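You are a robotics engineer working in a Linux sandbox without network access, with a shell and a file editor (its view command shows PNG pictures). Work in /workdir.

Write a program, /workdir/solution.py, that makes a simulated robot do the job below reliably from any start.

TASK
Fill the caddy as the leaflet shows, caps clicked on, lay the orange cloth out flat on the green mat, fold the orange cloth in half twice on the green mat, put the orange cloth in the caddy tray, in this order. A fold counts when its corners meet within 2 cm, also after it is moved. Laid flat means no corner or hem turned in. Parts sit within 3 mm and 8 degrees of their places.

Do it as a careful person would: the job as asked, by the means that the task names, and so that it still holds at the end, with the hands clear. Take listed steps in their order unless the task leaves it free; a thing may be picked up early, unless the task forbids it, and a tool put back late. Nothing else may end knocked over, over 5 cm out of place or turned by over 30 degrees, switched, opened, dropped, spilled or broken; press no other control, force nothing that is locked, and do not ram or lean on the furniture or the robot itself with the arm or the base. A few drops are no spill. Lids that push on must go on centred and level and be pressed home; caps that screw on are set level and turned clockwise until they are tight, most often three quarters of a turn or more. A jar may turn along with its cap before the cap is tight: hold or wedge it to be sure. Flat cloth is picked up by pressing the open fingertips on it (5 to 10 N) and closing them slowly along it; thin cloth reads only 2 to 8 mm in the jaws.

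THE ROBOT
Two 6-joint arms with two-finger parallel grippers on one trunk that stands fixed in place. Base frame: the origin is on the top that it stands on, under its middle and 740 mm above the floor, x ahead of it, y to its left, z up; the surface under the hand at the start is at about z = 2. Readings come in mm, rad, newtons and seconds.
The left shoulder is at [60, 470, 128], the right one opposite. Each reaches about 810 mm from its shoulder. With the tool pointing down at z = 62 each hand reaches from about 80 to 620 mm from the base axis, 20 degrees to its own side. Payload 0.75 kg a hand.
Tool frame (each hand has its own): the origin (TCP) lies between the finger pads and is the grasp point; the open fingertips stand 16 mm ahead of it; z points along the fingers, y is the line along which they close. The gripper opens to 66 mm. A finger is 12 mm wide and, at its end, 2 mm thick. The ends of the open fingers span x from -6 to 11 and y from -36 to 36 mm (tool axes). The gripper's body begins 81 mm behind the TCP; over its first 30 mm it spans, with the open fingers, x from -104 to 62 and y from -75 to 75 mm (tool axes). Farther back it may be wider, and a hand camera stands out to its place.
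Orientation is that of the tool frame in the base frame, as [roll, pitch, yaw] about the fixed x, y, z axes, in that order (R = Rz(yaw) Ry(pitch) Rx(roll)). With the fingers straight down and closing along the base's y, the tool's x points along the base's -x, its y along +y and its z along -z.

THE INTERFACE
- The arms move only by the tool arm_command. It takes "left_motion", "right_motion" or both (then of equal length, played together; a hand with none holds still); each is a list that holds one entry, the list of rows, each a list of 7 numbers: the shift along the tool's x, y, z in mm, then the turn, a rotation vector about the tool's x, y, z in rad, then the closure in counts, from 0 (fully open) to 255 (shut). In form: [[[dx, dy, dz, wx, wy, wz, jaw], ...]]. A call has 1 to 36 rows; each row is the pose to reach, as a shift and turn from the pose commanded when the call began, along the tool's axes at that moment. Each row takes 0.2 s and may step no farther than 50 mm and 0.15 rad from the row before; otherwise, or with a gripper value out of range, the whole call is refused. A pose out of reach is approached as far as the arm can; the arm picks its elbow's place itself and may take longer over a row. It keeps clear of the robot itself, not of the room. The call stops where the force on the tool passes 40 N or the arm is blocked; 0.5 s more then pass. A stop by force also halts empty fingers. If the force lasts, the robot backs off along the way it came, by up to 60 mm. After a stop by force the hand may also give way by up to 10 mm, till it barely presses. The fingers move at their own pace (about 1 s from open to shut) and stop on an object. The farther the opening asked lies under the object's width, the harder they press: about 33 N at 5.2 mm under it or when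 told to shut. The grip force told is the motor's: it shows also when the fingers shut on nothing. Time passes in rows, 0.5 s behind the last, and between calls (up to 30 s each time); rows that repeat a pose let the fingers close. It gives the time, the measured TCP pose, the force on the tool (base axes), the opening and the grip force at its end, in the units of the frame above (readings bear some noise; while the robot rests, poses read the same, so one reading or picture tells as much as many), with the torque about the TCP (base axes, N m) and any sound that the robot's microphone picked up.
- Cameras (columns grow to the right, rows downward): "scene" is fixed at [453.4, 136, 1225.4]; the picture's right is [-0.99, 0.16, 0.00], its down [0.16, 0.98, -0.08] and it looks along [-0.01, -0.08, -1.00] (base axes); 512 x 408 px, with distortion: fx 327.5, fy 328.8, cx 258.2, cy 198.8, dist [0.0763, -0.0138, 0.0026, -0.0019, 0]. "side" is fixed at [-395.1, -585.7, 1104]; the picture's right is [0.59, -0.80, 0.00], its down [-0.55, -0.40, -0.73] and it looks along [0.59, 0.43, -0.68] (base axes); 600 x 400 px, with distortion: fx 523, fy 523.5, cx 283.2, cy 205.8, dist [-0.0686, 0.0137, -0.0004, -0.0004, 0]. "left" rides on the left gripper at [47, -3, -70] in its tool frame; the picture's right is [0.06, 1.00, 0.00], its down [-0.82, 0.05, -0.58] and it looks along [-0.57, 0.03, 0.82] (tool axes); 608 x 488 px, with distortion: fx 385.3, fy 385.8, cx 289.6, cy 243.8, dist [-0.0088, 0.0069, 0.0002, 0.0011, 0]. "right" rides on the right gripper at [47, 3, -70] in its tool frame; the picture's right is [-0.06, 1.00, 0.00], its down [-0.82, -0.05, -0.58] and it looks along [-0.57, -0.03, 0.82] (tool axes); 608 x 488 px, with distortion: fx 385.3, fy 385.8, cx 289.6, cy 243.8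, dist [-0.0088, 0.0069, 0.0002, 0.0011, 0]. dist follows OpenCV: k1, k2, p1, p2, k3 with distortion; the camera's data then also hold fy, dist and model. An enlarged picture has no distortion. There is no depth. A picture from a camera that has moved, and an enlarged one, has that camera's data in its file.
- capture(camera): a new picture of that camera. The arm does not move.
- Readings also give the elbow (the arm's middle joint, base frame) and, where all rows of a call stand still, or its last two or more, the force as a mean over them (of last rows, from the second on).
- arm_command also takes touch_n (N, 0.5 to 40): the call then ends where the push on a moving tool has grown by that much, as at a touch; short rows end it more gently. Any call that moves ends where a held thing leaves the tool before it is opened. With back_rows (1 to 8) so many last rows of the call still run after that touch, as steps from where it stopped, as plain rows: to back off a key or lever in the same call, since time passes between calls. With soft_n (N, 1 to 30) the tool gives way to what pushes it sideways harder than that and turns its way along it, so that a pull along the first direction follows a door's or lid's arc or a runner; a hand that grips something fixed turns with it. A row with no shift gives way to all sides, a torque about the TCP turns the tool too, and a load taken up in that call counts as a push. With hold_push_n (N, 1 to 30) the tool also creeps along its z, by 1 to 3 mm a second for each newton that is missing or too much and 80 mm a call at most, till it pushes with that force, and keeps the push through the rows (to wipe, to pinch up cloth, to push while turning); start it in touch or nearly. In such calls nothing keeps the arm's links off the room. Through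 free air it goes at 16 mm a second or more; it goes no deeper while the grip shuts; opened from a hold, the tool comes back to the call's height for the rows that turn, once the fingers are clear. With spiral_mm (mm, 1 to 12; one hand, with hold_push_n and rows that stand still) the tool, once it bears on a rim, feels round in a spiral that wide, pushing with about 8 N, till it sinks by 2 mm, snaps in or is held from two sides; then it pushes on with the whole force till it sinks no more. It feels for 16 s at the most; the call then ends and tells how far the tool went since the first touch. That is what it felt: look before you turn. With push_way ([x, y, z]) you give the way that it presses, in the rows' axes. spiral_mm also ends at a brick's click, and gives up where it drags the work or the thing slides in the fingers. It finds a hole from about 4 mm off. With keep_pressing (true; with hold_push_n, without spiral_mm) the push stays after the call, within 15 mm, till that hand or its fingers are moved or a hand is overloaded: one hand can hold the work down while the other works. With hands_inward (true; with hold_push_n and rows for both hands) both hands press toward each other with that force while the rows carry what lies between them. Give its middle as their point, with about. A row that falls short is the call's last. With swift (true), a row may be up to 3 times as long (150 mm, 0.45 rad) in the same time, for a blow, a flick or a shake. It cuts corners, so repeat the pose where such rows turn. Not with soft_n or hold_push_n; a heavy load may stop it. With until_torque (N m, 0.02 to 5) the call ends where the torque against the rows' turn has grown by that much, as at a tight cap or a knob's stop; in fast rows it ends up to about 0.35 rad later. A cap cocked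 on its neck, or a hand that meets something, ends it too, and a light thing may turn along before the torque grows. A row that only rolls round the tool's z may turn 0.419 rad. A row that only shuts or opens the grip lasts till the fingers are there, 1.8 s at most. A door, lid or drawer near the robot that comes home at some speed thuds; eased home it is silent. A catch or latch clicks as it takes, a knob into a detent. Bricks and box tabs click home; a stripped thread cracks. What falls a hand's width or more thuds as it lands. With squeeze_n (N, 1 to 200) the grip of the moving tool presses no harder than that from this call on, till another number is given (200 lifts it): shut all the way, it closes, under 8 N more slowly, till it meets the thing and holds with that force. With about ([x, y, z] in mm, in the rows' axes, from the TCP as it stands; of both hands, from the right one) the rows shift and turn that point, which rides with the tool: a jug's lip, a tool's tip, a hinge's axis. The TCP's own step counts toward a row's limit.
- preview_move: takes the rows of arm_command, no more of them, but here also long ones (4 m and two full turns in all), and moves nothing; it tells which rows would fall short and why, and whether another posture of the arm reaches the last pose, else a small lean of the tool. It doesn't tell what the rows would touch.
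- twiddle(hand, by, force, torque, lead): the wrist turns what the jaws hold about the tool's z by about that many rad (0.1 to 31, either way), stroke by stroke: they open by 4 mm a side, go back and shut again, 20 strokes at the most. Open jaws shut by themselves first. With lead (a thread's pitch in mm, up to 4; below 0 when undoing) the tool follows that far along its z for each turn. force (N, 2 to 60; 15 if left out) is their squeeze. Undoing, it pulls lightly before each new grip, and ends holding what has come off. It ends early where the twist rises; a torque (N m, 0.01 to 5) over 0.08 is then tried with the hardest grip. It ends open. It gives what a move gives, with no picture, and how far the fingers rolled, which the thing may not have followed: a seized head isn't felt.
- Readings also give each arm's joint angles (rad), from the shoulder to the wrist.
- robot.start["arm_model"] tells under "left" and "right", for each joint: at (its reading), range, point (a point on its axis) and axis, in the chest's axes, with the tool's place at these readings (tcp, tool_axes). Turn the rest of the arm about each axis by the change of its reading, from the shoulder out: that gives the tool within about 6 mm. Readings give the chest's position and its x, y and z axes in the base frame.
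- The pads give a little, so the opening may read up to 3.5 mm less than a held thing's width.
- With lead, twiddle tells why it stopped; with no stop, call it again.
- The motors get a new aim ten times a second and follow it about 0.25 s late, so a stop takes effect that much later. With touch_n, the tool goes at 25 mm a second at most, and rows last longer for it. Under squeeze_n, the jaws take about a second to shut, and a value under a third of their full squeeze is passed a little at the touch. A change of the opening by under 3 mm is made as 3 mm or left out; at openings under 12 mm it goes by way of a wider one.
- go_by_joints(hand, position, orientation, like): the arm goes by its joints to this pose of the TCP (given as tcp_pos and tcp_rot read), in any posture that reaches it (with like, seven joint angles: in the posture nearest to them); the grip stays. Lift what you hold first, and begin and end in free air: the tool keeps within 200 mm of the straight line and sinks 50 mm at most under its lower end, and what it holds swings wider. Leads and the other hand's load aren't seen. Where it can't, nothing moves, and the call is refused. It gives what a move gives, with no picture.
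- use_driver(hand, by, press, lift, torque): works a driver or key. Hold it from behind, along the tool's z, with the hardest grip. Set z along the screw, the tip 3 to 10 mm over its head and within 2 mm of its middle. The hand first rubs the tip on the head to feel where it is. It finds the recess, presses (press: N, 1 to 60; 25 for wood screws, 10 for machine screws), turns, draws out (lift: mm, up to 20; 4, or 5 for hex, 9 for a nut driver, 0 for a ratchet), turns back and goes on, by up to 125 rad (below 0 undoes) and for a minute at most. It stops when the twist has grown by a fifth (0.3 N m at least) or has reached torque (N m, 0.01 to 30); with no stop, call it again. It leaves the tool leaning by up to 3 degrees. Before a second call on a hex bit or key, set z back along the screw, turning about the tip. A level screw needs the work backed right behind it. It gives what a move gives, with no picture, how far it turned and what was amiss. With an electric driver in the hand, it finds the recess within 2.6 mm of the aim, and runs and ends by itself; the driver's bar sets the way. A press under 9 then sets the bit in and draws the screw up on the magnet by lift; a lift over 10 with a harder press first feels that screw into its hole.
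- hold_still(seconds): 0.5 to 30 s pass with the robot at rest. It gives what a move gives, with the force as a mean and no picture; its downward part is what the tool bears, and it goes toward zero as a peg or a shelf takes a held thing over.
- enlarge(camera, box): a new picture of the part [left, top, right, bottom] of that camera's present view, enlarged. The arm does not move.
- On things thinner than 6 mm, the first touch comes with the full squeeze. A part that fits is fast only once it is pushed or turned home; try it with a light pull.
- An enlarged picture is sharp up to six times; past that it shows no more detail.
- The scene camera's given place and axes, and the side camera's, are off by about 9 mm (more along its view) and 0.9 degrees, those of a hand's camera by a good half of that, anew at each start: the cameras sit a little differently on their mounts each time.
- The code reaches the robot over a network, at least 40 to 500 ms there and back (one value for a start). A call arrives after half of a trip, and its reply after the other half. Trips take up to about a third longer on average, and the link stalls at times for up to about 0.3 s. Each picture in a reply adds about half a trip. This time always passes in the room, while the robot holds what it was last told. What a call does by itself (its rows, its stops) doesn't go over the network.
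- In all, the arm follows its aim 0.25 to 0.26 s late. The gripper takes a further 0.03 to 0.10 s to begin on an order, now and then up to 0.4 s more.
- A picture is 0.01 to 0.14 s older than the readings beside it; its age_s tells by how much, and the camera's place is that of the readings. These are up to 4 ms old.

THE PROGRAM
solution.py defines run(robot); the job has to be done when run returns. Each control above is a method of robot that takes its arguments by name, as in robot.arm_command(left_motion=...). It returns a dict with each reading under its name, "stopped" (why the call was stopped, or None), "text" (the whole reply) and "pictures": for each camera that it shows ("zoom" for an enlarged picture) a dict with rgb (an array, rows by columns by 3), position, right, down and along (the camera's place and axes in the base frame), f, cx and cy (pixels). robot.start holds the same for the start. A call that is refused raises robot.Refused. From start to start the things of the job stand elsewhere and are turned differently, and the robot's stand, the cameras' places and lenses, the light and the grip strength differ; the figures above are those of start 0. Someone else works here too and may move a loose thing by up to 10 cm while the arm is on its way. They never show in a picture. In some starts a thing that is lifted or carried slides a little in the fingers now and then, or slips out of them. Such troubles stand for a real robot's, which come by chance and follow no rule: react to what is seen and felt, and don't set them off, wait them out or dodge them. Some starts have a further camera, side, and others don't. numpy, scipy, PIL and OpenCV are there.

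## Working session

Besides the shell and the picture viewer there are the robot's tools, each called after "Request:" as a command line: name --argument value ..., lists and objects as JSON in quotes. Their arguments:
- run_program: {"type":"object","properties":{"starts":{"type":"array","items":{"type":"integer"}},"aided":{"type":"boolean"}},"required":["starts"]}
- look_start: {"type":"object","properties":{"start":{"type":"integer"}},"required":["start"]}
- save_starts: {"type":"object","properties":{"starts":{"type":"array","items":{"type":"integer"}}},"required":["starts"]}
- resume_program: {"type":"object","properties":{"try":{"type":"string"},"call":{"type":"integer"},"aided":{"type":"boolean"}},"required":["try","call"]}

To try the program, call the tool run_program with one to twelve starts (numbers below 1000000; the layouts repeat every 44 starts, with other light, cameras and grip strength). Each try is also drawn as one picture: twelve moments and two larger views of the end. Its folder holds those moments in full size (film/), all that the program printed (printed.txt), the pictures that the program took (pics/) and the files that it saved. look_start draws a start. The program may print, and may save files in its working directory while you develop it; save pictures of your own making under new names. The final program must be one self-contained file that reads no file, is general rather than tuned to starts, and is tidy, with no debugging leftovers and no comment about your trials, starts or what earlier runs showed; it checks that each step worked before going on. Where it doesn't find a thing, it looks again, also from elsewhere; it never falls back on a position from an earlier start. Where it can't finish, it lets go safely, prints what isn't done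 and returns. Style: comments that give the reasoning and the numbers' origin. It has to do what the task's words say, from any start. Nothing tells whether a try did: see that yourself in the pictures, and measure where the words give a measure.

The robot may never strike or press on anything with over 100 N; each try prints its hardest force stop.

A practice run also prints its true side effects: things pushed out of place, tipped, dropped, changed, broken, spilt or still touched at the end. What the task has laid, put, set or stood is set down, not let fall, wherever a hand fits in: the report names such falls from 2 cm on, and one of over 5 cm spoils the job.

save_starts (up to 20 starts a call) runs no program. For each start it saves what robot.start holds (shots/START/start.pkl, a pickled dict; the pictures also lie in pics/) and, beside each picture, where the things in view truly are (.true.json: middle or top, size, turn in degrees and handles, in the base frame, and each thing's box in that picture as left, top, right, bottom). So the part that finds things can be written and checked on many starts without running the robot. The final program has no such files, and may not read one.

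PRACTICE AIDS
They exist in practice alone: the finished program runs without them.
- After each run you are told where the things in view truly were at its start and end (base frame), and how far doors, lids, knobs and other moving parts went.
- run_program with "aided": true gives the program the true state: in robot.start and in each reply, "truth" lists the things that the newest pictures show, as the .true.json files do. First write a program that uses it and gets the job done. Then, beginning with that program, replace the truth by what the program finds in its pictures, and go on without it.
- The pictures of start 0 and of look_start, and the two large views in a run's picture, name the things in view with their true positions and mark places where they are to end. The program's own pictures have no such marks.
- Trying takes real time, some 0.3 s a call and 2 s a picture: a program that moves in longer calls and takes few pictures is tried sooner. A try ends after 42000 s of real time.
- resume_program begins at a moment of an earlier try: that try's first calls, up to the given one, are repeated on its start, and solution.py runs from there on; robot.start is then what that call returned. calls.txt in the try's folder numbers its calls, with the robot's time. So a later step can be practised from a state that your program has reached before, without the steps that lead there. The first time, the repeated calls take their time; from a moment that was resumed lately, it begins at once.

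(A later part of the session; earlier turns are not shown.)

```bash
cd /workdir; python3 cl.py 034 0 | grep TEA | fold -w 220 | head -8; echo; python3 cl.py 034 16 -v | grep PUR | fold -w 220 | head -10; echo; python3 cl.py 034 29 -v | grep -E "TEA|BRU" | fold -w 220 | head -12; cat src/d_parts.py
```

```text
#136 TEA 0.20 L[-.8,.3,-2.5|.0,-.1] PUT#145 s[.2,-.8,-.6]185/.85 L[.0,.0,-.5|2.0,-.2] h2.1 h1.1 L[-.1,.1,-.4|2.7,.3] h0.3 P[2.9,-.6,1.2] h0.9 h0.4 P[3.4,-.7,.9] h0.7 h0.2 P[3.0,-1.1,1.2] h0.5 h0.3 P[2.6,-.5,.6] h0.4 P[2.
2,-.8,.5] h0.9 h0.7 h0.9 h0.3 P[3.4,-1.4,1.4] h0.9 h0.9 h0.7 h0.5 P[2.9,-1.7,1.2] h0.7 h0.3 P[3.5,-.6,.7] h0.7 h0.7 h0.7 h0.5 P[1.7,-.4,.3] h0.8 h0.9 h0.3 P[3.3,-.9,1.6] h0.3 P[3.7,-1.4,1.2] h0.3 P[2.3,-1.0,.2] PUT#232 s
[2.4,.2,.2]142/.66 h6.4 h0.8 h0.9 h3.7 P[3.2,-1.3,.3] h1.6 h0.7 h0.5 h1.2 P[1.1,-1.0,1.1] h4.6 h3.1 h4.2 h1.2 P[1.4,-1.1,.5] h4.7 h0.8 h1.0 h0.2 P[2.4,-.7,.8] h1.7 h3.2 h0.7 h3.7 P[1.4,-3.2,.4] h1.9 h1.7 h1.4 h0.4 P[1.8,
-.7,.6] h1.9 h2.3 h2.9 h3.2 P[5.2,-3.0,6.5] L[2.0,.1,.9|-15.9,-2.1] h3.0 L[1.1,-.0,-1.0|-21.9,3.6] h4.7 <#310 setback teal cap the left hand cannot reach [419. 350. 121.]> <<run_path>.Setback: the left hand cannot reach 
[419. 350. 121.]>

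#177 PUR 0.00 L[-.6,.1,-2.3|1.9,.2] PUT#189 s[2.5,1.0,-.1]262/.70 h.4,.4,2.7 h-.3,.2,2.6 P[.6,-1.4,2.1] h-.0,.5,2.9 h-.1,-.7,3.8 h.3,-.2,3.1 P[.8,-1.5,2.4] h.0,.9,3.6 h.3,-.5,3.4 h-.1,-.1,2.9 P[.6,-1.2,2.3] h.0,1.1,4.2 h
-.6,-.5,2.5 h.6,.1,4.0 h-.1,.4,4.1 P[.9,-1.0,2.6] h.4,-.2,3.1 P[.4,-.6,2.4] h.3,.1,3.8 P[1.2,-.7,2.2] h-.9,-.1,3.1 h-.3,-.2,3.8 P[.9,-1.4,2.2] h.3,.0,3.4 P[1.0,-.8,2.4] h-.2,-.5,3.4 h-.3,.2,3.6 P[.1,-.2,2.5] h1.1,.1,3.3 
h.4,-.3,3.9 h-.7,.5,3.3 h-.3,.0,3.5 P[.9,-1.4,2.4] h1.0,-.4,3.4 h-.2,.6,3.1 h.1,-.2,3.9 P[1.1,-1.4,1.9] h.1,-.1,3.4 P[.2,-.5,2.4] PUT#272 s[-1.2,-1.6,.1]258/.74 h1.7,1.8,2.6 h-1.1,-.5,2.2 h.2,-.1,3.9 P[1.6,-1.5,1.4] h-.2
,-.1,3.7 P[.5,-1.3,.0] L[.4,-.1,-.3|-4.2,.6] h-.0,-.3,3.3 P[.6,-1.0,-.3] L[.5,-.1,-.3|-6.0,.4] h.4,.6,3.4 h-.7,-.6,3.3 h-.1,.3,2.6 P[1.9,-1.7,1.3] h-1.1,.2,3.3 h-.1,-.4,3.9 P[2.1,-2.1,1.7] h.6,-.2,3.6 h-.7,.0,3.3 h.4,-.6
,3.7 h.6,-.2,3.8 P[1.7,-1.0,-.2] L[.5,.0,-.5|-4.8,-.3] h-.1,.4,3.7 P[.4,-.7,-.1] L[.3,.0,-.3|-2.5,-.3] h1.9,-.4,6.3 h2.3,-1.3,7.8 h3.1,-1.0,8.0 h4.1,-1.4,8.1 P[9.8,-5.2,8.1] h3.6,-.6,7.9 h2.5,-1.3,8.1 h2.7,-1.0,8.2 h2.3,
-2.3,7.9 P[7.7,-5.2,8.3] h3.0,-2.0,8.3 h2.4,-1.5,8.4 h3.4,-1.9,8.4 h2.8,-1.2,8.5 P[7.8,-4.5,8.4] h2.8,-.9,8.1 h3.6,-.9,8.4 h3.4,-1.1,8.3 h3.4,-1.4,8.6 <#359 TEXT stopped in row 5 (left hand): the force on the tool passed
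 its limit at 40 N (the readings are from after the stop); the commanded pose is n> <#359 setback purple cap a move was stopped: stopped in row 5 (left hand): the force on the tool passed its limit at 40 N (the readings 
are from after > <<run_path>.Setback: a move was stopped: stopped in row 5 (left hand): the force on the tool passed its limit at 40 N (the readings are from after the >

#125 TEA 0.00 L[2.4,.2,-.1|.2,.2] PUT#142 s[.6,.5,.2]185/.82 L[.4,-.1,-1.3|-2.4,2.1] h4.0,2.5,10.4 L[-.2,-.0,-.8|2.2,-.3] h-1.2,-.7,-1.3 h-1.9,.1,-1.0 h-1.1,-.2,2.1 P[.0,-1.2,-1.2] L[-.2,-.0,-.1|2.7,-.1] h-.4,-.4,1.9 h-1
.6,1.3,2.0 h1.7,.2,2.9 h.5,-.9,2.4 P[.4,-1.2,-1.0] h.1,-.6,4.5 h-.7,-1.0,3.7 h-.2,.9,4.5 h-1.7,.8,3.4 P[.3,-1.5,-1.0] h1.2,-1.0,3.1 h.3,-.7,4.2 h-.6,-.3,3.6 h-.7,2.2,2.3 P[.6,.5,-1.0] h2.0,-.0,3.6 h-.6,.2,4.5 h-.5,.5,2.8
 h.3,-1.0,3.7 P[-.5,-1.2,-3.9] prS[-3.0,1.0,-.3|.0,.0,67.5]
#323 BRU 0.30 L[-.8,.3,-3.0|.6,.1] PUT#340 w[-.3,2.0] h1.0,1.7,.9 h-1.8,.2,3.3 h.9,.0,4.1 h1.0,-.4,4.1 P[2.0,-1.7,.1] L[1.6,-.2,-.7|-3.2,.4] h-.3,2.3,5.1 h-.4,-.9,1.5 h-.3,-2.4,3.5 h-1.2,.1,4.7 P[-.8,-.3,-4.8] <END [331.
2 286.6  -0. ] [('spr', [1.0, -1.0, -0.0], 0), ('put', [-1.0, -2.0, 1.0], 0), ('swa', [2.0, -3.0, -0.0], 0), ('tea', [1.0, -1.0, -0.0], 0), (>


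# ---------------------------------------------------------------------------
# The caddy's parts: their shapes, the room around them, and how a hand can get at them.
# ---------------------------------------------------------------------------

TIP = np.array([3.0, 0.0, 16.0])  # midway between the fingertips' ends, in the tool's axes
CRUISE = 118.0  # above the tallest thing among the parts, the capped spray in its well


OTHER, WHITE, TEAL, PURPLE, YELLOW, RED, BLUE, BLACK = range(1, 9)
UNSURE = -1  # glossy or mottled: no edge is looked for there


def ramp(values, low, high):
    return np.clip((values - low) / (high - low), 0, 1)


def likeness(colours, paint):
    """From 0 to 1, how well these colours suit a paint.  The ranges allow for shade and colour casts."""
    hue, saturation, value = np.moveaxis(cv2.cvtColor(colours.astype(np.float32), cv2.COLOR_RGB2HSV), -1, 0)
    if paint == WHITE:
        return ramp(colours[..., 0] / (colours[..., 2] + 1), 0.82, 0.94) * ramp(saturation, 0.3, 0.2) * ramp(value, 55, 85)
    if paint == BLACK:
        return ramp(value, 100, 70) * ramp(np.ptp(colours, axis=-1), 20, 9)
    if paint <= OTHER:
        return 0 * hue
    middle, half, vivid = {TEAL: (178, 17, 0.5), PURPLE: (274, 26, 0.33), YELLOW: (47, 11, 0.55),
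                           RED: (0, 16, 0.45), BLUE: (221, 14, 0.52)}[paint]
    off = np.abs((hue - middle + 180) % 360 - 180)
    return ramp(off, half + 4, half - 4) * ramp(saturation, vivid - 0.1, vivid + 0.1) * ramp(value, 14, 28)


class Part:
    """A round thing that stands on `foot`.  The fingertips reach down to `grip` above that.

    Its profile is a list of (height, radius, paint from there to the next), measured in close views.
    """

    def __init__(self, name, profile, grip, well=None, on=None, seat=None, depth=None):
        self.name, self.profile, self.grip = name, np.array(profile, float), grip
        self.height, self.radius = self.profile[:, :2].max(0)
        self.opening = 2 * self.radius + 16
        self.well, self.on, self.seat, self.depth = well, on, seat, depth
        self.foot, self.axis, self.done = None, Z, False

    def around(self, heights, radii, angles, pose=None):
        """Points at these heights, radii and angles, and the level way outward at each."""
        foot, axis = pose or (self.foot, self.axis)
        first = unit(np.cross(axis, X if abs(axis[0]) < 0.9 else Y))
        out = np.cos(angles)[..., None] * first + np.sin(angles)[..., None] * np.cross(axis, first)
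        return foot + np.asarray(heights)[..., None] * axis + np.asarray(radii)[..., None] * out, out

    def skin(self, pose):
        heights = np.linspace(0, self.height, 2 + int(self.height / 20))
        return self.around(heights[:, None], self.radius, np.arange(8) * np.pi / 4, pose)[0].reshape(-1, 3)

    def draw(self, labels, camera, own=True, pose=None):
        """Paints the part into a picture of labels, its farthest rings first."""
        foot, axis = pose or (self.foot, self.axis)
        heights, radii, paints = self.profile.T
        rings = self.around(heights[:, None], radii[:, None], np.linspace(0, 2 * np.pi, 32), pose)[0]
        if camera.depth(rings).min() < 10:
            return
        rings, eye = (camera.project(rings) * 16).astype(np.int32), (camera.position - foot) @ axis
        for k in np.argsort(-np.abs((heights[1:] + heights[:-1]) / 2 - eye) - 1e-3 * (radii[1:] + radii[:-1])):
            cv2.fillConvexPoly(labels, cv2.convexHull(np.vstack(rings[k:k + 2])), int(paints[k]) if own else -1, shift=4)


def make_parts():
    """In the leaflet's order.  A cap's seat is the height of its rim on its holder, `depth` below the neck's top."""
    spray = Part("spray", [(0, 15.2, WHITE), (50.3, 15.4, TEAL), (56.8, 15.3, WHITE), (61.3, 15.2, WHITE),
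                           (67.8, 10.2, UNSURE), (77.6, 10.1, UNSURE), (77.6, 6, UNSURE), (90, 6, UNSURE),
                           (90, 0, 0)], 36, well=1)
    pot = Part("putty pot", [(0, 19.25, WHITE), (28.3, 19.35, PURPLE), (32.2, 19.3, WHITE), (35, 19.25, WHITE),
                             (35.5, 16.3, WHITE), (41.5, 16.3, WHITE), (42, 14.55, BLUE), (42, 0, 0)], 24, well=2)
    tube = Part("swab tube", [(0, 8.9, YELLOW), (25.5, 9.2, WHITE), (49.6, 9.15, YELLOW), (62, 8.95, YELLOW),
                              (62, 7.2, YELLOW), (70, 7.2, YELLOW), (70, 6.5, UNSURE), (70, 0, 0)], 36, well=4)
    brush = Part("brush", [(0, 6.85, RED), (48.5, 6.85, OTHER), (58, 6.7, OTHER), (58, 5.8, BLACK), (72, 7.45, BLACK),
                           (78, 6, BLACK), (78, 0, 0)], 32, well=3)
    caps = [Part(name, [(0, radius, paint), (height - 0.6, radius, paint), (height, radius - 0.6, paint), (height, 0, 0)],
                 grip, None, *fit)
            for name, paint, radius, height, grip, *fit in (("teal cap", TEAL, 12.3, 25, 6, spray, 68.5, 11),
                                                            ("purple cap", PURPLE, 19, 9.8, 2.5, pot, 36, 5.5),
                                                            ("black cap", BLACK, 9.45, 14, 3, tube, 62, 8))]
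    return [spray, pot, tube, *caps, brush]


def colours_at(camera, pixels):
    return np.stack([sample(camera.smooth[..., k], pixels) for k in range(3)], -1)


class PartFit:
    """A part's shape laid on a picture.  `spread` is how far foot and axis may be from `pose`, as a matrix.

    `cover` labels the picture with -1 wherever something else is in front of the part.
    """

    def __init__(self, camera, part, pose, spread, cover, reach=3.0):
        def moved(change):
            change = spread @ change
            return pose[0] + change[:3], turn(change[3:]) @ pose[1]

        def misses(change):
            return ((camera.project(part.around(*marks[found].T, moved(change))[0]) - pixels[found]) * normals[found]).sum(1)

        change, scale = np.zeros(6), camera.focus[0] / camera.depth(pose[0] + pose[1] * part.height / 2)
        for width in np.maximum(2.5, reach * scale * np.array([1, 0.5, 0.25, 0])):
            marks, pixels, normals, found = self.edges(camera, part, moved(change), cover, width)
            if found.sum() < 6:
                break
            # Neighbouring marks err together, so each counts as good to a pixel and a half.
            fit = least_squares(lambda c: np.r_[misses(c) / 1.5, c], change, loss="soft_l1", f_scale=max(0.4, width / 8))
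            change = fit.x
        self.pose, self.count = moved(change), 0 if found.sum() < 6 else (np.abs(misses(change)) < 1.2).sum()
        self.share = self.count / max(1, len(marks))
        self.good = self.count >= 12 and self.share >= 0.45
        self.debug = (marks, pixels, normals, found)

    @staticmethod
    def edges(camera, part, pose, cover, width):
        """Marks (height, radius, angle) on the visible edges, and where the picture has each."""
        labels = np.zeros(cover.shape, np.int32)
        part.draw(labels, camera, pose=pose)
        labels[cover < 0] = -1
        eye, first = camera.position - pose[0], part.around(0, 0, np.array([0, np.pi / 2]), pose)[1]
        toward, far = np.arctan2(*(first @ eye)[::-1]), length(first @ eye)
        step, marks, onward = max(1.0, 2.5 * length(eye) / camera.focus[0]), [], []
        for (low, r0, _), (high, r1, _) in zip(part.profile[:-1], part.profile[1:]):
            for angle in np.linspace(0, 2 * np.pi, int(2 * np.pi * r0 / step), endpoint=False):
                marks.append((low, r0, angle))
                onward.append((low, r0, angle + 0.02))
            slope = (r1 - r0) / max(high - low, 1e-6)
            cosine = (r0 + slope * (eye @ pose[1] - low)) / far
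            for z in np.arange(low + step / 2, high, step) if abs(cosine) < 1 else ():
                for angle in toward + np.arccos(cosine) * np.array([-1, 1]):
                    marks.append((z, r0 + slope * (z - low), angle))
                    onward.append((z + 0.2, r0 + slope * (z + 0.2 - low), angle))
        marks = np.array(marks)
        points = part.around(*marks.T, pose)[0]
        pixels = camera.project(points)
        normals = unit(camera.project(part.around(*np.array(onward).T, pose)[0]) - pixels)[:, ::-1] * [-1, 1]
        back, ahead = (sample(labels, pixels + side * 1.2 * normals, 0) for side in (-1, 1))
        shown = camera.sees(points, 4) & (back != ahead) & (np.minimum(back, ahead) >= 0) & (np.maximum(back, ahead) > OTHER)
        marks, pixels, normals, back, ahead = (values[shown] for values in (marks, pixels, normals, back, ahead))
        if len(marks) == 0:
            return marks, pixels, normals, np.zeros(0, bool)
        # An edge is where one paint gives way to the other, and exactly where the colour changes most.
        steps = np.arange(-width - 1.5, width + 1.51, 0.5)
        colours = colours_at(camera, pixels[:, None] + steps[:, None] * normals[:, None])
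        paints = sum(likeness(colours, paint) * (1.0 * (ahead == paint) - (back == paint))[:, None]
                     for paint in np.unique(part.profile[:, 2]))
        rises = np.maximum(paints[:, 6:] - paints[:, :-6], 0)
        changes = length(colours[:, 2:] - colours[:, :-2])[:, 2:-2]
        steps = steps[3:-3]
        best = np.argmax(rises * np.sqrt(changes) * (1 - 0.5 * (steps / width) ** 2), 1)
        weights = changes ** 3 * (np.abs(steps - steps[best, None]) < 1.6) + 1e-9
        shift = weights @ steps / weights.sum(1)
        return marks, pixels + shift[:, None] * normals, normals, rises[np.arange(len(best)), best] > 0.3


def standing_score(camera, part, feet, cover):
    """For each of these feet, how well the picture shows the part standing there, and how much of it."""
    heights, radii, paints = part.profile.T
    toward = unit((camera.position - feet) * [1, 1, 0])
    aside = np.cross(Z, toward)

    def evidence(paint, offset):
        pixels = camera.project(feet + offset)
        shown = camera.sees(feet + offset, 0) & (sample(cover, pixels, 0) == 0)
        return np.where(shown, likeness(colours_at(camera, pixels)[None], paint)[0], np.nan)

    scores = {}
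    for k in np.nonzero(paints > OTHER)[0]:
        z, r, rise = heights[k:k + 2].mean(), radii[k:k + 2].mean(), heights[k + 1] - heights[k]
        if radii[k + 1] == 0:
            inner = [z * Z + 1.3 * r * way for way in (toward, -toward, aside, -aside)]
        else:
            inner = [h * Z + r * (np.cos(a) * toward + np.sin(a) * aside) for a in (-0.7, 0, 0.7) if rise > 7.5
                     for h in np.linspace(heights[k], heights[k + 1], 3 + int(rise / 20))[1:-1]]
        for offset in inner:
            scores.setdefault(paints[k], []).append(evidence(paints[k], offset))
    # Its first paint must end at its foot and its sides, or any large patch of it would do.
    halo = [(radii[0] + 5) * toward] + [side * (radii[0] + 4) * aside + heights[1] / 3 * Z for side in (-1, 1)]
    beyond = np.nan_to_num([evidence(paints[0], offset) for offset in halo]).mean(0)
    means = [np.nansum(values, 0) / np.maximum(np.isfinite(values).sum(0), 1) for values in scores.values()]
    shown = np.isfinite(np.vstack(list(scores.values()))).mean(0)
    return (np.mean(means, 0) + np.min(means, 0)) / 2 - beyond, ramp(shown, 0.5, 1)


def find_standing(part, views, feet):
    """The foot, near one of those given, on which the views (camera, cover) agree best; or None."""
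    likely, middles = np.zeros(len(feet), bool), feet + min(part.height, 24) / 2 * Z
    for camera, _ in views:
        painted = np.max([likeness(camera.smooth, paint) for paint in part.profile[:, 2]], 0)
        likely |= camera.sees(middles, 0) & (sample(painted, camera.project(middles)) > 0.3)
    if not likely.any():
        return None
    feet = feet[likely]
    scores, weights = np.moveaxis([standing_score(camera, part, feet, cover) for camera, cover in views], 1, 0)
    total, best = (scores * weights).sum(0) / (0.2 + weights.sum(0)), (0, None)
    # The best few candidates are checked by their edges.
    for _ in range(5):
        foot = feet[np.argmax(total)]
        if total.max() > 0.25:
            fit = max((PartFit(camera, part, (foot, Z), np.diag([4, 4, 0.3, 0, 0, 0]), cover, 4) for camera, cover in views),
                      key=lambda fit: fit.count * fit.share)
            if fit.good and total.max() * fit.share > best[0]:
                best = (total.max() * fit.share, fit.pose[0])
        total[length(feet - foot) < 12] = 0
    return best[1]


def find_well(camera, centre, radius, cover):
    """The middle of the dark well that is within some 8 mm of `centre`; or None."""
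    cues, hidden = cue_images(camera.rgb), grown(cover < 0, 3)
    rim = round_edge(centre, radius, BRIGHTER, 60)

    def contrast(shift):
        inner, outer = (camera.project(rim[:, :3] + shift + side * rim[:, 6:9]) for side in (-1.2, 1.2))
        shown = camera.sees(rim[:, :3] + shift) & (sample(hidden, inner, 0) == 0) & (sample(hidden, outer, 0) == 0)
        return (shown * (sample(cues[BRIGHTER], outer) - sample(cues[BRIGHTER], inner)).clip(-0.3, 0.3)).sum()

    def misses(change):
        return ((camera.project(rim[found, :3] + at_height(change, 0)) - pixels[found]) * normals[found]).sum(1)

    shift = max((x * X + y * Y for x in np.arange(-8, 8.1) for y in np.arange(-8, 8.1)), key=contrast)[:2]
    for reach in (6, 3):
        rows = np.c_[rim[:, :3] + at_height(shift, 0), rim[:, 3:]]
        shown, found, pixels, normals = find_edges(camera, cues, hidden, rows, reach)
        if found.sum() < 15:
            return None
        shift = least_squares(misses, shift, loss="soft_l1", f_scale=0.5).x
    return centre + at_height(shift, 0) if (np.abs(misses(shift)) < 1.5).sum() > 0.65 * shown.sum() else None


def finger_cover(camera, pose, width):
    """A picture of labels with -1 on the hand's own fingers."""
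    cover = np.zeros(camera.rgb.shape[:2], np.int32)
    points = finger_points(width)
    for side in (-1, 1):
        finger = pose[0] + points[(points[:, 1] * side > 0) & (points[:, 2] > -50)] @ pose[1].T
        cv2.fillConvexPoly(cover, cv2.convexHull(camera.project(finger).astype(np.int32)), -1)
    return cover


def box_points(low, high, step):
    grid = np.meshgrid(*(np.linspace(a, b, 2 + int((b - a) / step)) for a, b in zip(low, high)))
    points = np.stack(grid, -1).reshape(-1, 3)
    return points[np.any((points == low) | (points == high), 1)]


# The gripper's rails, its marker cube and its wrist by the task's text, and its camera.  The points
# lie closer than the brush is thick.  Nothing else may stand between the camera and the fingertips.
HAND_BODY = np.vstack([box_points((-35, -75, -111), (35, 75, -81), 13), box_points((-104, -35, -135), (-35, 35, -81), 13),
                       box_points((-40, -40, -200), (40, 40, -111), 30),
                       [(x, y, z) for x, z in ((38, -76), (47, -70), (56, -64), (64, -58), (72, -77), (62, -111))
                        for y in range(-22, 23, 11)]])
LINE_OF_SIGHT = np.linspace((47, 0, -70), (20, 0, -5), 7)


def finger_points(width):
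    """The fingers taper toward their ends: 10 by 2 mm there, 54 by 24 mm at the body."""
    return np.array([(x, side * (width / 2 + out), TIP[2] - back) for back in (0, 8, 16, 28, 42, 60, 80)
                     for x in np.linspace(-2 - 0.25 * back, 8 + 0.2 * back, 2 + back // 25)
                     for out in (0, min(2.5 + 0.3 * back, 24)) for side in (-1, 1)])


def box_gap(points, low, high):
    beyond = np.maximum(np.asarray(low) - points, points - np.asarray(high))
    return length(np.maximum(beyond, 0)) + np.minimum(beyond.max(-1), 0)


def room_gap(mat, points):
    """How far these points stay from the wall, the leaflet's easel and the phones' rack."""
    own = mat.own(points)
    return min(376 - own[:, 0].max(), box_gap(own, (168, -480, 0), (400, -22, 275)).min(),
               box_gap(own, (50, 588, 0), (140, 1000, 148)).min(), box_gap(own, (140, 588, 0), (400, 1000, 300)).min())


def part_gap(part, points):
    along = (points - part.foot) @ part.axis
    beyond = np.c_[length(points - part.foot - along[:, None] * part.axis) - part.radius,
                   np.abs(along - part.height / 2) - part.height / 2]
    return (length(np.maximum(beyond, 0)) + np.minimum(beyond.max(1), 0)).min()


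def tip_pose(tip, axes):
    return np.asarray(tip, float) - axes @ TIP, axes


def grip_pose(part, foot, heading, lean):
    """The pads bear on the two lines down the part's sides, which leaning fingers have to cross."""
    axes = tool_axes(heading, lean)
    if lean == 0:
        return tip_pose(foot + part.grip * Z, axes)
    # The camera's housing lies 74 mm behind the fingertips and 61 mm aside: it must clear the table.
    low = max(part.grip + 5 * np.sin(lean), 5 + 61 * np.sin(lean) - 74 * np.cos(lean))
    if low > part.height - 3.5:
        return None
    past = np.clip((part.height - 3 - low) / np.cos(lean), 3, 9)
    return tip_pose(foot + low * Z + past * np.sin(lean) * level(heading), axes)
```

```bash
cd /workdir; cat src/c_rig.py; cat src/devc.py pq.py
```

```text
# ---------------------------------------------------------------------------
# The robot as a whole: moving its arms to true poses, and looking.
# ---------------------------------------------------------------------------

ROW_TIME, ROWS_A_CALL = 0.2, 36
SHUT, FULL_WIDTH = 255, 66.0
# Views of a point from which an arm's errors can be told apart, as
# (heading away from the arm's own, lean, spin, distance).
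CALIBRATION_VIEWS = [(0, 0.0, 0, 400), (0.45, 0.35, 0.3, 280), (0, 0.0, 0.9, 260), (0, 0.55, 0, 270),
                     (-0.45, 0.3, -0.3, 250), (0, 0.0, -0.9, 260)]


def jaw_for(width):
    return int(round(np.clip(SHUT * (1 - width / FULL_WIDTH), 0, SHUT)))


class Rig:
    def __init__(self, robot):
        self.robot = robot
        self.left, self.right = Arm("left", robot.start), Arm("right", robot.start)
        self.arms = (self.left, self.right)
        self.fixed_cameras = [name for name in ("scene", "side") if name in robot.start["pictures"]]
        self.caddy = self.mat = self.landmarks = None
        self.surveyed, self.heard = False, []

    def rows_for(self, arm, poses):
        """What the joints have to read at each of these true poses."""
        plan = [arm.joints_for(pose) for pose in poses]
        if any(q is None for q in plan):
            raise Setback("the %s hand cannot reach %s" % (arm.name, poses[-1][0].round()))
        return plan

    def move(self, paths, speed=190.0, turning=0.55, jaws=None, rest=0, free=True, **options):
        """Takes each arm's tool through its list of true poses along straight lines, in step.

        Speed is in mm/s and turning in rad/s.  `free` says that nothing pushes on the tools, so
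        that where they end tells of the joints' friction.
        """
        corners = {arm: [arm.target or arm.pose] + list(path) for arm, path in paths.items()}
        poses = {arm: [] for arm in paths}
        for k in range(len(next(iter(paths.values())))):
            seconds = max(max(length(c[k + 1][0] - c[k][0]) / speed,
                              length(turn_of(c[k][1].T @ c[k + 1][1])) / turning) for c in corners.values())
            count = max(1, int(np.ceil(seconds / ROW_TIME)))
            for arm, c in corners.items():
                poses[arm] += [between(c[k], c[k + 1], (n + 1) / count) for n in range(count)]
        plans = {arm: self.rows_for(arm, poses[arm] + poses[arm][-1:] * rest) for arm in paths}
        for arm, path in paths.items():
            arm.target = path[-1]
        return self.play(plans, jaws, free, **options)

    def swing(self, goals, jaws=None):
        """Takes each arm to a true pose by turning its joints evenly, which no wrist can snag on."""
        ends = {arm: self.rows_for(arm, [pose])[0] for arm, pose in goals.items()}
        count = 1 + int(max(np.abs(q - arm.q).max() for arm, q in ends.items()) / 0.12)
        for arm, pose in goals.items():
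            arm.target = pose
        return self.play({arm: list(np.linspace(arm.q, q, count + 1)[1:]) for arm, q in ends.items()}, jaws)

    def play(self, plans, jaws=None, free=True, **options):
        """Sends each arm through its list of joint readings; returns the last reply."""
        before = {arm: arm.q for arm in plans}
        for arm, jaw in (jaws or {}).items():
            arm.jaw = jaw
        steps = {arm: [(arm.forward(arm.q), arm.aim)] + [(arm.forward(q), arm.command_for(q)) for q in plan]
                 for arm, plan in plans.items()}
        rows = {arm: [] for arm in plans}
        for k in range(1, len(next(iter(steps.values())))):
            # A row may step 50 mm and 0.15 rad at the most; a longer one is cut up.
            count = 1 + int(max(max(length(s[k][1][0] - s[k - 1][1][0]) / 48,
                                    length(turn_of(s[k - 1][1][1].T @ s[k][1][1])) / 0.135) for s in steps.values()))
            for arm, s in steps.items():
                rows[arm] += [tuple(between(a, b, (n + 1) / count) for a, b in zip(s[k - 1], s[k]))
                              for n in range(count)]
        first, total = 0, len(next(iter(rows.values())))
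        while first < total:
            # Beyond 1.4 rad from a call's start, rotation vectors step farther than their turns do.
            last = first + 1
            while last < min(total, first + ROWS_A_CALL) and all(
                    length(turn_of(arm.aim[1].T @ rows[arm][last][1][1])) < 1.4 for arm in rows):
                last += 1
            reply = self.send({arm: rows[arm][first:last] for arm in rows}, **options)
            first = total if reply["stopped"] else last
        for arm in plans:
            if free and not reply["stopped"]:
                arm.learn(before[arm])
        return reply

    def send(self, rows, gradually=False, **options):
        """One call.  Rows are (reading expected, pose commanded) for each arm.

        The fingers are told their new opening at once, or gradually over the rows.
        """
        motions = {}
        for arm, steps in rows.items():
            position, axes = arm.aim
            jaws = np.linspace(jaw_for(arm.width) if gradually else arm.jaw, arm.jaw, len(steps) + 1)[1:]
            # Under 12 mm the gripper doesn't follow small steps, so the last of the way is one step.
            jaws[jaws > jaw_for(13)] = arm.jaw if arm.jaw > jaw_for(13) else jaw_for(13)
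            motions[arm.name + "_motion"] = [[
                [*map(float, axes.T @ (aim[0] - position)), *map(float, turn_of(axes.T @ aim[1])), int(round(jaw))]
                for (_, aim), jaw in zip(steps, jaws)]]
        reply = self.robot.arm_command(**motions, **options)
        self.heard.append(str(reply.get("heard", "")))
        if "hand out of reach" in reply["text"] and not reply["stopped"] and any(
                np.abs(motion)[..., :6].max() > 1e-6 for motion in motions.values()):
            reply["stopped"] = "out of reach"
        for arm in self.arms:
            arm.read(reply)
        for arm, steps in rows.items():
            expected, arm.aim = steps[-1]
            if "is now the measured one" in (reply["stopped"] or "") and "touch_n" not in options:
                arm.aim = arm.reading
            elif reply["stopped"]:
                # The robot has put the command where the tool got to, which only the readings tell.
                expected, aim = min(steps, key=lambda step: length(step[0][0] - arm.reading[0])
                                    + 100 * length(turn_of(step[0][1].T @ arm.reading[1])))
                arm.aim = (aim[0] + arm.reading[0] - expected[0], aim[1])
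            elif "hold_push_n" in options:
                ahead = arm.aim[1] @ options.get("push_way", Z)
                arm.aim = (arm.aim[0] + ahead * (ahead @ (arm.reading[0] - expected[0])), arm.aim[1])
            else:
                continue
            arm.goal, arm.target, arm.aim_known = arm.q, None, False
        if reply["stopped"] and "touch_n" not in options and "spiral_mm" not in options:
            raise Setback("a move was stopped: " + reply["stopped"])
        return reply

    def stay(self, jaws, rows=1, **options):
        """Works the fingers and leaves the commanded poses as they are."""
        for arm, jaw in jaws.items():
            arm.jaw = jaw
        return self.send({arm: [(arm.reading, arm.aim)] * rows for arm in jaws}, **options)

    def settle(self, arms, within=1.5, tries=3):
        """Repeats the last pose until the tools stand that near to it."""
        for _ in range(tries):
            off = [arm for arm in arms if length(arm.pose[0] - arm.target[0]) > within]
            if not off:
                return
            for arm in off:
                arm.goal = arm.q
            self.move({arm: [arm.target] for arm in off})

    def ease_in(self, arm, pose):
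        """Comes down on a pose from 20 mm above it, and returns the picture taken there.

        Every joint gets a run-up well beyond its friction, always from the same side.  So the tool
        ends within about 0.3 mm of where it did the time before.
        """
        q, above = self.rows_for(arm, [pose, raised(pose, 20)])
        run_up = np.where(q - above > 0.002, 1, -1) * np.maximum(np.abs(q - above), 0.012 + FRICTION)
        arm.target = pose
        self.play({arm: [q - share * run_up for share in (0.6, 1, 1, 0.75, 0.5, 0.25, 0)]}, free=False)
        return self.picture(arm)

    def ease_on(self, arm, depth):
        """Goes straight down from where the tool is.  Joints that would barely move are left stuck."""
        change = self.rows_for(arm, [raised(arm.pose, -depth)])[0] - arm.q
        shares = np.linspace(0, 1, 4 + int(depth / 6))[1:]
        self.play({arm: [arm.goal + share * change * (np.abs(change) > 0.0015) for share in shares]}, free=False)
        arm.target = None

    def picture(self, arm):
        """A picture from the hand's camera, with the pose that the camera truly has."""
        camera = Camera(self.robot.capture(camera=arm.name)["pictures"][arm.name])
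        arm.read_camera(camera)
        return camera.placed(*arm.eye(arm.pose))

    def learn_from(self, arm, camera):
        """Refines the arm's errors by the landmarks in its newest picture, and places that anew."""
        span, slack = (0.14, 15) if not arm.sightings else (0.05, 8) if len(arm.sightings) < 4 else (0.012, 3)
        seen = Sighting(camera, self.landmarks, span, slack)
        if seen.good:
            arm.sightings.append((arm.q, seen))
            calibrate(self.arms, self.landmarks, 0.01 if self.surveyed else 100)
        return camera.placed(*arm.eye(arm.pose))

    def look(self, arm):
        return self.learn_from(arm, self.picture(arm))

    def view_of(self, arm, point, aside=0.0, lean=0.0, spin=0.0, distance=300.0, high=0.2):
        """The tool's pose that shows the point `high` rad above the picture's middle, clear of the fingers."""
        axes = tool_axes(arm.heading(point) + aside, lean, spin)
        sight = axes @ arm.mount[1] @ unit([0, -np.tan(high), 1])
        return np.asarray(point) - distance * sight - axes @ arm.mount[0], axes

    def home(self, arm):
        """A pose above the table in front of the arm's shoulder, out of the other arm's way."""
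        inward = -np.sign(arm.shoulder[1])
        return at_height(arm.shoulder + 250 * level(0.3 * inward), 280), tool_axes(0.3 * inward)

    def fix_aim(self, arm):
        """Makes the commanded pose known: rows go from it, and go_by_joints alone sets it outright."""
        arm.goal = arm.q
        aim = arm.command_for(arm.q)
        try:
            reply = self.robot.go_by_joints(hand=arm.name, position=aim[0].tolist(),
                                            orientation=Rotation.from_matrix(aim[1]).as_euler("xyz").tolist(),
                                            like=np.insert(arm.q * arm.signs, 2, 0).tolist())
        except self.robot.Refused:
            return
        arm.read(reply)
        arm.aim, arm.aim_known, arm.goal, arm.target = aim, not reply["stopped"], arm.q, None

    def rise(self, arms, height=240):
        """Lifts the hands straight up, as near to this height as they can."""
        paths = {}
        for arm in arms:
            place, axes = arm.pose
            poses = [(at_height(place, max(place[2], z)), axes) for z in np.arange(height, 0, -20)]
            paths[arm] = [next((pose for pose in poses if arm.reaches(pose)), arm.pose)]
            arm.target = None
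        self.move(paths, free=False)

    def go_home(self, arms):
        self.rise(arms)
        for arm in arms:
            self.fix_aim(arm)
        self.swing({arm: self.home(arm) for arm in arms})

    def find_station(self, rough):
        """Finds caddy and mat with the left hand's camera.  The caddy so found anchors the frame."""
        for view in CALIBRATION_VIEWS:
            self.swing({self.left: self.view_of(self.left, at_height(rough.place, 10) - 30 * Y, *view[:3], 400)})
            camera = self.picture(self.left)
            self.caddy = find_caddy(camera)
            seen = self.caddy and Sighting(camera, [self.caddy], 0.1, 25)
            self.mat = seen and seen.good and find_mat(seen.camera, self.caddy)
            if self.mat:
                self.mat.loose, self.landmarks = 8.0, [self.caddy, self.mat]
                self.learn_from(self.left, camera)
                return
        raise Trouble("the caddy and the mat were not found")

    def survey(self):
        """Finds the mat and the caddy, and calibrates both arms on them."""
        self.go_home(self.arms)
        for name in self.fixed_cameras:
            rough = find_caddy(Camera(self.robot.capture(camera=name)["pictures"][name]))
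            if rough:
                break
        else:
            raise Trouble("no fixed camera shows the caddy")
        self.find_station(rough)
        for arm in self.arms:
            # The caddy has the most edges; where it is out of reach, the arm's side of the mat serves.
            middle = self.mat.world([0, np.sign(arm.shoulder[1]) * 130, 0])
            point = self.caddy.world([90, -50, 10]) if arm is self.left else self.mat.world([60, 90, 0])
            pictures = []
            for view in CALIBRATION_VIEWS[arm is self.left:]:
                poses = [self.view_of(arm, target, *view) for target in (point, middle)]
                self.swing({arm: poses[0] if arm.reaches(poses[0], 0.6) else poses[1]})
                pictures.append(self.look(arm).rgb)
            # The last view is of the mat alone, against which the black fingertips stand out.
            self.swing({arm: self.view_of(arm, middle, 0, 0.15, 0, 300)})
            camera = self.picture(arm)
            arm.tips = find_tips(arm, pictures + [camera.rgb])
            self.learn_from(arm, camera)
            if len(arm.sightings) < 4 or arm.tips is None:
                raise Trouble("the %s hand's camera could not be calibrated" % arm.name)
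            self.swing({arm: self.home(arm)})
            self.mat.loose = 0.5
        # The caddy is loose: from here on it is tracked, and only the mat still serves for calibration.
        self.surveyed = self.caddy.stale = True
        self.caddy = self.mat.caddy = Caddy(self.caddy.place)
# ---- dev: caddy notes ----
NAMES=dict(zip(['spray','putty pot','swab tube','teal cap','purple cap','black cap','brush'],['screen spray','putty pot','yellow swab tube','teal spray cap','purple pot cap','black tube cap','red dust brush']))
SHOTS=[]
def tpart(p):
    t=DEV['rig'].robot.truth.get(NAMES[p.name])
    return (np.full(3,np.nan),None) if t is None else (tw(t['centre'])-Z*p.height/2,t.get('tilt'))
def _cnote(B,tag,part,*a):
    rig=B.rig; n=len(rig.robot.log)+DEV.get('base',0); f2=lambda v:np.array2string(np.asarray(v),precision=2); t=f'#{n} t={rig.robot.last.get("time_s")} {tag} {part and part.name}'
    tr=tpart(part) if part else None
    if tag=='found': print(t,[(p.name[:3],None if p.foot is None else length(p.foot-tpart(p)[0]).round(1).item()) for p in B.parts if not p.done])
    elif tag in('pick','put'): print(t.upper(),part.foot,'lean %.2f head %.2f gap %.1f'%(a[0].lean,a[0].heading,a[0].gap))
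    elif tag=='spot': print('  ',t,'moved',f2(a[0].pose[0]-part.foot),'vs true',a[0].pose[0]-tr[0],tr[1],a[0].count,'%.2f'%a[0].share)
    elif tag=='load': print('  ',t,'moved',f2((a[0].pose[0]-B.load_pose()[0])@B.arm.pose[1]),'tilt',(a[0].pose[1]-B.load_pose()[1])@B.arm.pose[1][:,:2]*57.3,'vs true',a[0].pose[0]-tr[0],tr[1],[round(float(f.share),2) for f in a[2]],'w',B.arm.width)
    elif tag=='well': print('  ',t,None if a[0] is None else f2(a[0]-rig.caddy.well(part.well)))
    elif tag in('hover','peck','in'): print('  ',t,f2(a[0]),'F',B.arm.force)
    elif tag=='press': print('  ',t,a[0],a[1].get('heard'),a[2],'true',tr[0]-tpart(part.on)[0],tr[1],tpart(part.on)[1],'F',B.arm.force)
    else: print(t,*a)
    cam=next((c for c in a if isinstance(c,Camera)),None)
    if cam: SHOTS.append(dict(n=n,tag=tag,part=part.name,cam={k:v for k,v in cam.__dict__.items() if k!='smooth'},pose=B.arm.pose,width=B.arm.width,mat=rig.mat.place,caddy=rig.caddy.place,truth={p.name:tpart(p) for p in B.parts},guess={p.name:p.foot for p in B.parts},hold=B.hold,load=B.load and B.load.name))
CaddyWork.note=_cnote
# view logged shots: python3 pq.py RUN_start n,n,... 
from pv import *
ims=[]
for a in sys.argv[1:]:
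  run,ns=a.split(':')
  for x in shots(run):
    if str(x['n']) in ns.split(',') and not (x['tag']=='load' and any(y['n']==x['n'] and y['tag']!='load' for y in shots(run))):
        c=cam(x['cam']); P={p.name:p for p in make_parts()}; p=P[x['part']]; im=np.clip(c.rgb[...,::-1]*1.25,0,255).astype(np.uint8).copy()
        if x['tag']=='spot':
            cv=finger_cover(c,x['pose'],x['width'])
            if x['load']: P[x['load']].draw(cv,c,False,(x['pose'][0]+x['pose'][1]@x['hold'][0],x['pose'][1]@x['hold'][1]))
            f=PartFit(c,p,(x['guess'][p.name],Z),np.diag([3,3,.6,.004,.004,0]),cv); im=show(c,p,f,cv,1)
        if x['tag']=='well':
            for u in c.project(round_edge(Caddy(x['caddy']).well(p.well),WELLS[p.well][2],0,30)[:,:3]): cv2.circle(im,tuple(u.round().astype(int).tolist()),1,(0,255,255),-1)
        im=im[:330,90:520].copy(); cv2.putText(im,f"{run[4:]} {x['n']} {x['tag']}",(5,320),0,.6,(0,255,255),2); ims.append(im)
mont(ims,'v/m.png',min(4,len(ims)),430,330)
```

```bash
cd /workdir; grep -E "teal|purple" runs/034_start0/out.txt | head -24 | cut -c1-200; echo; grep -E "purple" runs/034_start16/out.txt | sed -n 1,16p | cut -c1-200; python3 pq.py 034_start0:147,153,157 034_start16:191,195,197 034_start29:144,150 2>&1 | head
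```

```text
   #139 t=180.3 spot teal cap moved [ 0.06 -0.19 -0.12] vs true [ 0.5  0.7 -0.6] 0 141 0.94
   #142 t=183.0 spot teal cap moved [-0.39  0.34  0.65] vs true [0.1 1.  0. ] 0 108 0.68
   #145 t=186.6 load teal cap moved [-0.83  0.28 -2.46] tilt [ 0.  -0.1] vs true [0.5 1.2 0.2] 0 [0.58, 0.59] w 23.0
   #148 t=191.1 load teal cap moved [-0.01 -0.04  0.04] tilt [-0.2 -0.3] vs true [ 0.2  1.1 -0.4] 0 [0.47, 0.57] w 23.0
   #151 t=194.8 load teal cap moved [ 0.02  0.01 -0.49] tilt [ 2.  -0.2] vs true [-0.6  1.   0.9] 1 [0.51, 0.54] w 23.0
   #151 t=194.8 hover teal cap [1.1  1.83 3.46] F [-0.3  1.2 14. ]
   #153 t=197.2 load teal cap moved [ 0.13 -0.1  -0.64] tilt [ 0.4 -1.3] vs true [-0.8  0.7  0.7] 2 [0.48, 0.51] w 23.0
   #153 t=197.2 hover teal cap [-1.02 -0.47  3.33] F [0.  0.2 2. ]
   #155 t=199.6 load teal cap moved [-0.08  0.07 -0.41] tilt [2.7 0.3] vs true [-1.5  1.3  2.1] 3 [0.53, 0.57] w 23.0
   #155 t=199.6 hover teal cap [0.26 0.07 3.68] F [0.4 1.1 2. ]
   #157 t=201.4 peck teal cap [ 2.9  -0.58  1.22] F [ 0.3 -0.3 11.5]
   #159 t=203.7 load teal cap moved [-0.04 -0.12  0.03] tilt [-0.4 -0.1] vs true [-1.6  1.   1.7] 5 [0.53, 0.52] w 23.0
   #159 t=203.7 hover teal cap [-0.87 -0.2   2.28] F [ 1.4 -0.6  3.3]
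   #161 t=206.1 load teal cap moved [ 0.11  0.05 -0.06] tilt [-0.2 -0.4] vs true [-2.1  1.4  1.9] 5 [0.51, 0.53] w 23.0
   #161 t=206.1 hover teal cap [-0.33  0.21  3.45] F [0.8 0.3 2. ]
   #163 t=207.9 peck teal cap [ 3.38 -0.65  0.94] F [ 1.9 -0.6 11.1]
   #165 t=210.2 load teal cap moved [-0.04 -0.04 -0.07] tilt [-0.1 -0. ] vs true [-1.5  1.6  1.3] 4 [0.54, 0.58] w 23.0
   #165 t=210.2 hover teal cap [ 0.55 -0.36  3.86] F [ 0.5 -0.3  3.5]
   #167 t=212.7 load teal cap moved [-0.04  0.03  0.06] tilt [0.3 0.2] vs true [-2.   1.8  1.3] 4 [0.53, 0.52] w 23.0
   #167 t=212.7 hover teal cap [ 0.07 -0.23  2.93] F [0.  0.6 2.1]
   #169 t=214.5 peck teal cap [ 2.98 -1.09  1.18] F [1.1 0.8 9.2]
   #171 t=216.8 load teal cap moved [-0.04 -0.01  0.1 ] tilt [-0.2  0. ] vs true [-1.1  0.8  1.7] 5 [0.56, 0.54] w 23.0
   #171 t=216.8 hover teal cap [0.35 0.41 3.26] F [ 0.4 -0.1  3. ]
   #173 t=219.2 load teal cap moved [ 0.   -0.02 -0.04] tilt [0.1 0.1] vs true [-1.3  1.2  1.5] 4 [0.56, 0.57] w 23.0

   #180 t=241.1 spot purple cap moved [ 0.51  0.16 -0.42] vs true [ 0.6  0.5 -0.5] 0 146 0.86
   #183 t=244.0 spot purple cap moved [-0.16  0.57  1.11] vs true [0.4 1.  0.6] 0 146 0.80
   #186 t=246.6 spot purple cap moved [ 0.09 -0.05  0.02] vs true [0.5 1.  0.6] 0 149 0.83
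   #189 t=250.3 load purple cap moved [-0.56  0.1  -2.3 ] tilt [1.9 0.2] vs true [-0.1  1.7  0.4] 0 [0.94, 0.93] w 37.0
   #192 t=254.8 load purple cap moved [ 0.07 -0.02 -0.03] tilt [0.  0.5] vs true [-0.6  0.8  0.8] 2 [0.87, 0.88] w 37.0
   #195 t=258.9 load purple cap moved [-0.05  0.02  0.08] tilt [-0.1 -0.3] vs true [0.5 1.2 0.1] 2 [0.89, 0.91] w 37.0
   #195 t=258.9 hover purple cap [0.41 0.41 2.72] F [0.7 0.7 1.6]
   #197 t=261.5 load purple cap moved [ 0.06  0.02 -0.11] tilt [-0.3 -0.1] vs true [-0.2  1.   1. ] 2 [0.91, 0.92] w 37.0
   #197 t=261.5 hover purple cap [-0.29  0.17  2.65] F [ 0.6 -0.2  3.2]
   #199 t=263.5 peck purple cap [ 0.63 -1.37  2.14] F [-0.1  1.2 11.7]
   #201 t=266.0 load purple cap moved [ 0.02 -0.07 -0.05] tilt [0.  0.1] vs true [0.  1.3 0.3] 2 [0.9, 0.89] w 37.0
   #201 t=266.0 hover purple cap [-0.02  0.48  2.9 ] F [0.2 0.  3. ]
   #203 t=268.5 load purple cap moved [ 0.02  0.   -0.03] tilt [-0.1  0.1] vs true [-0.   1.1  0.1] 2 [0.89, 0.89] w 37.0
   #203 t=268.5 hover purple cap [-0.1  -0.65  3.78] F [0.8 0.5 2.9]
   #205 t=271.1 load purple cap moved [-0.   -0.02  0.  ] tilt [-0.   0.1] vs true [0.4 0.6 0.4] 2 [0.88, 0.9] w 37.0
   #205 t=271.1 hover purple cap [ 0.35 -0.18  3.06] F [0.4 0.4 2.4]
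```

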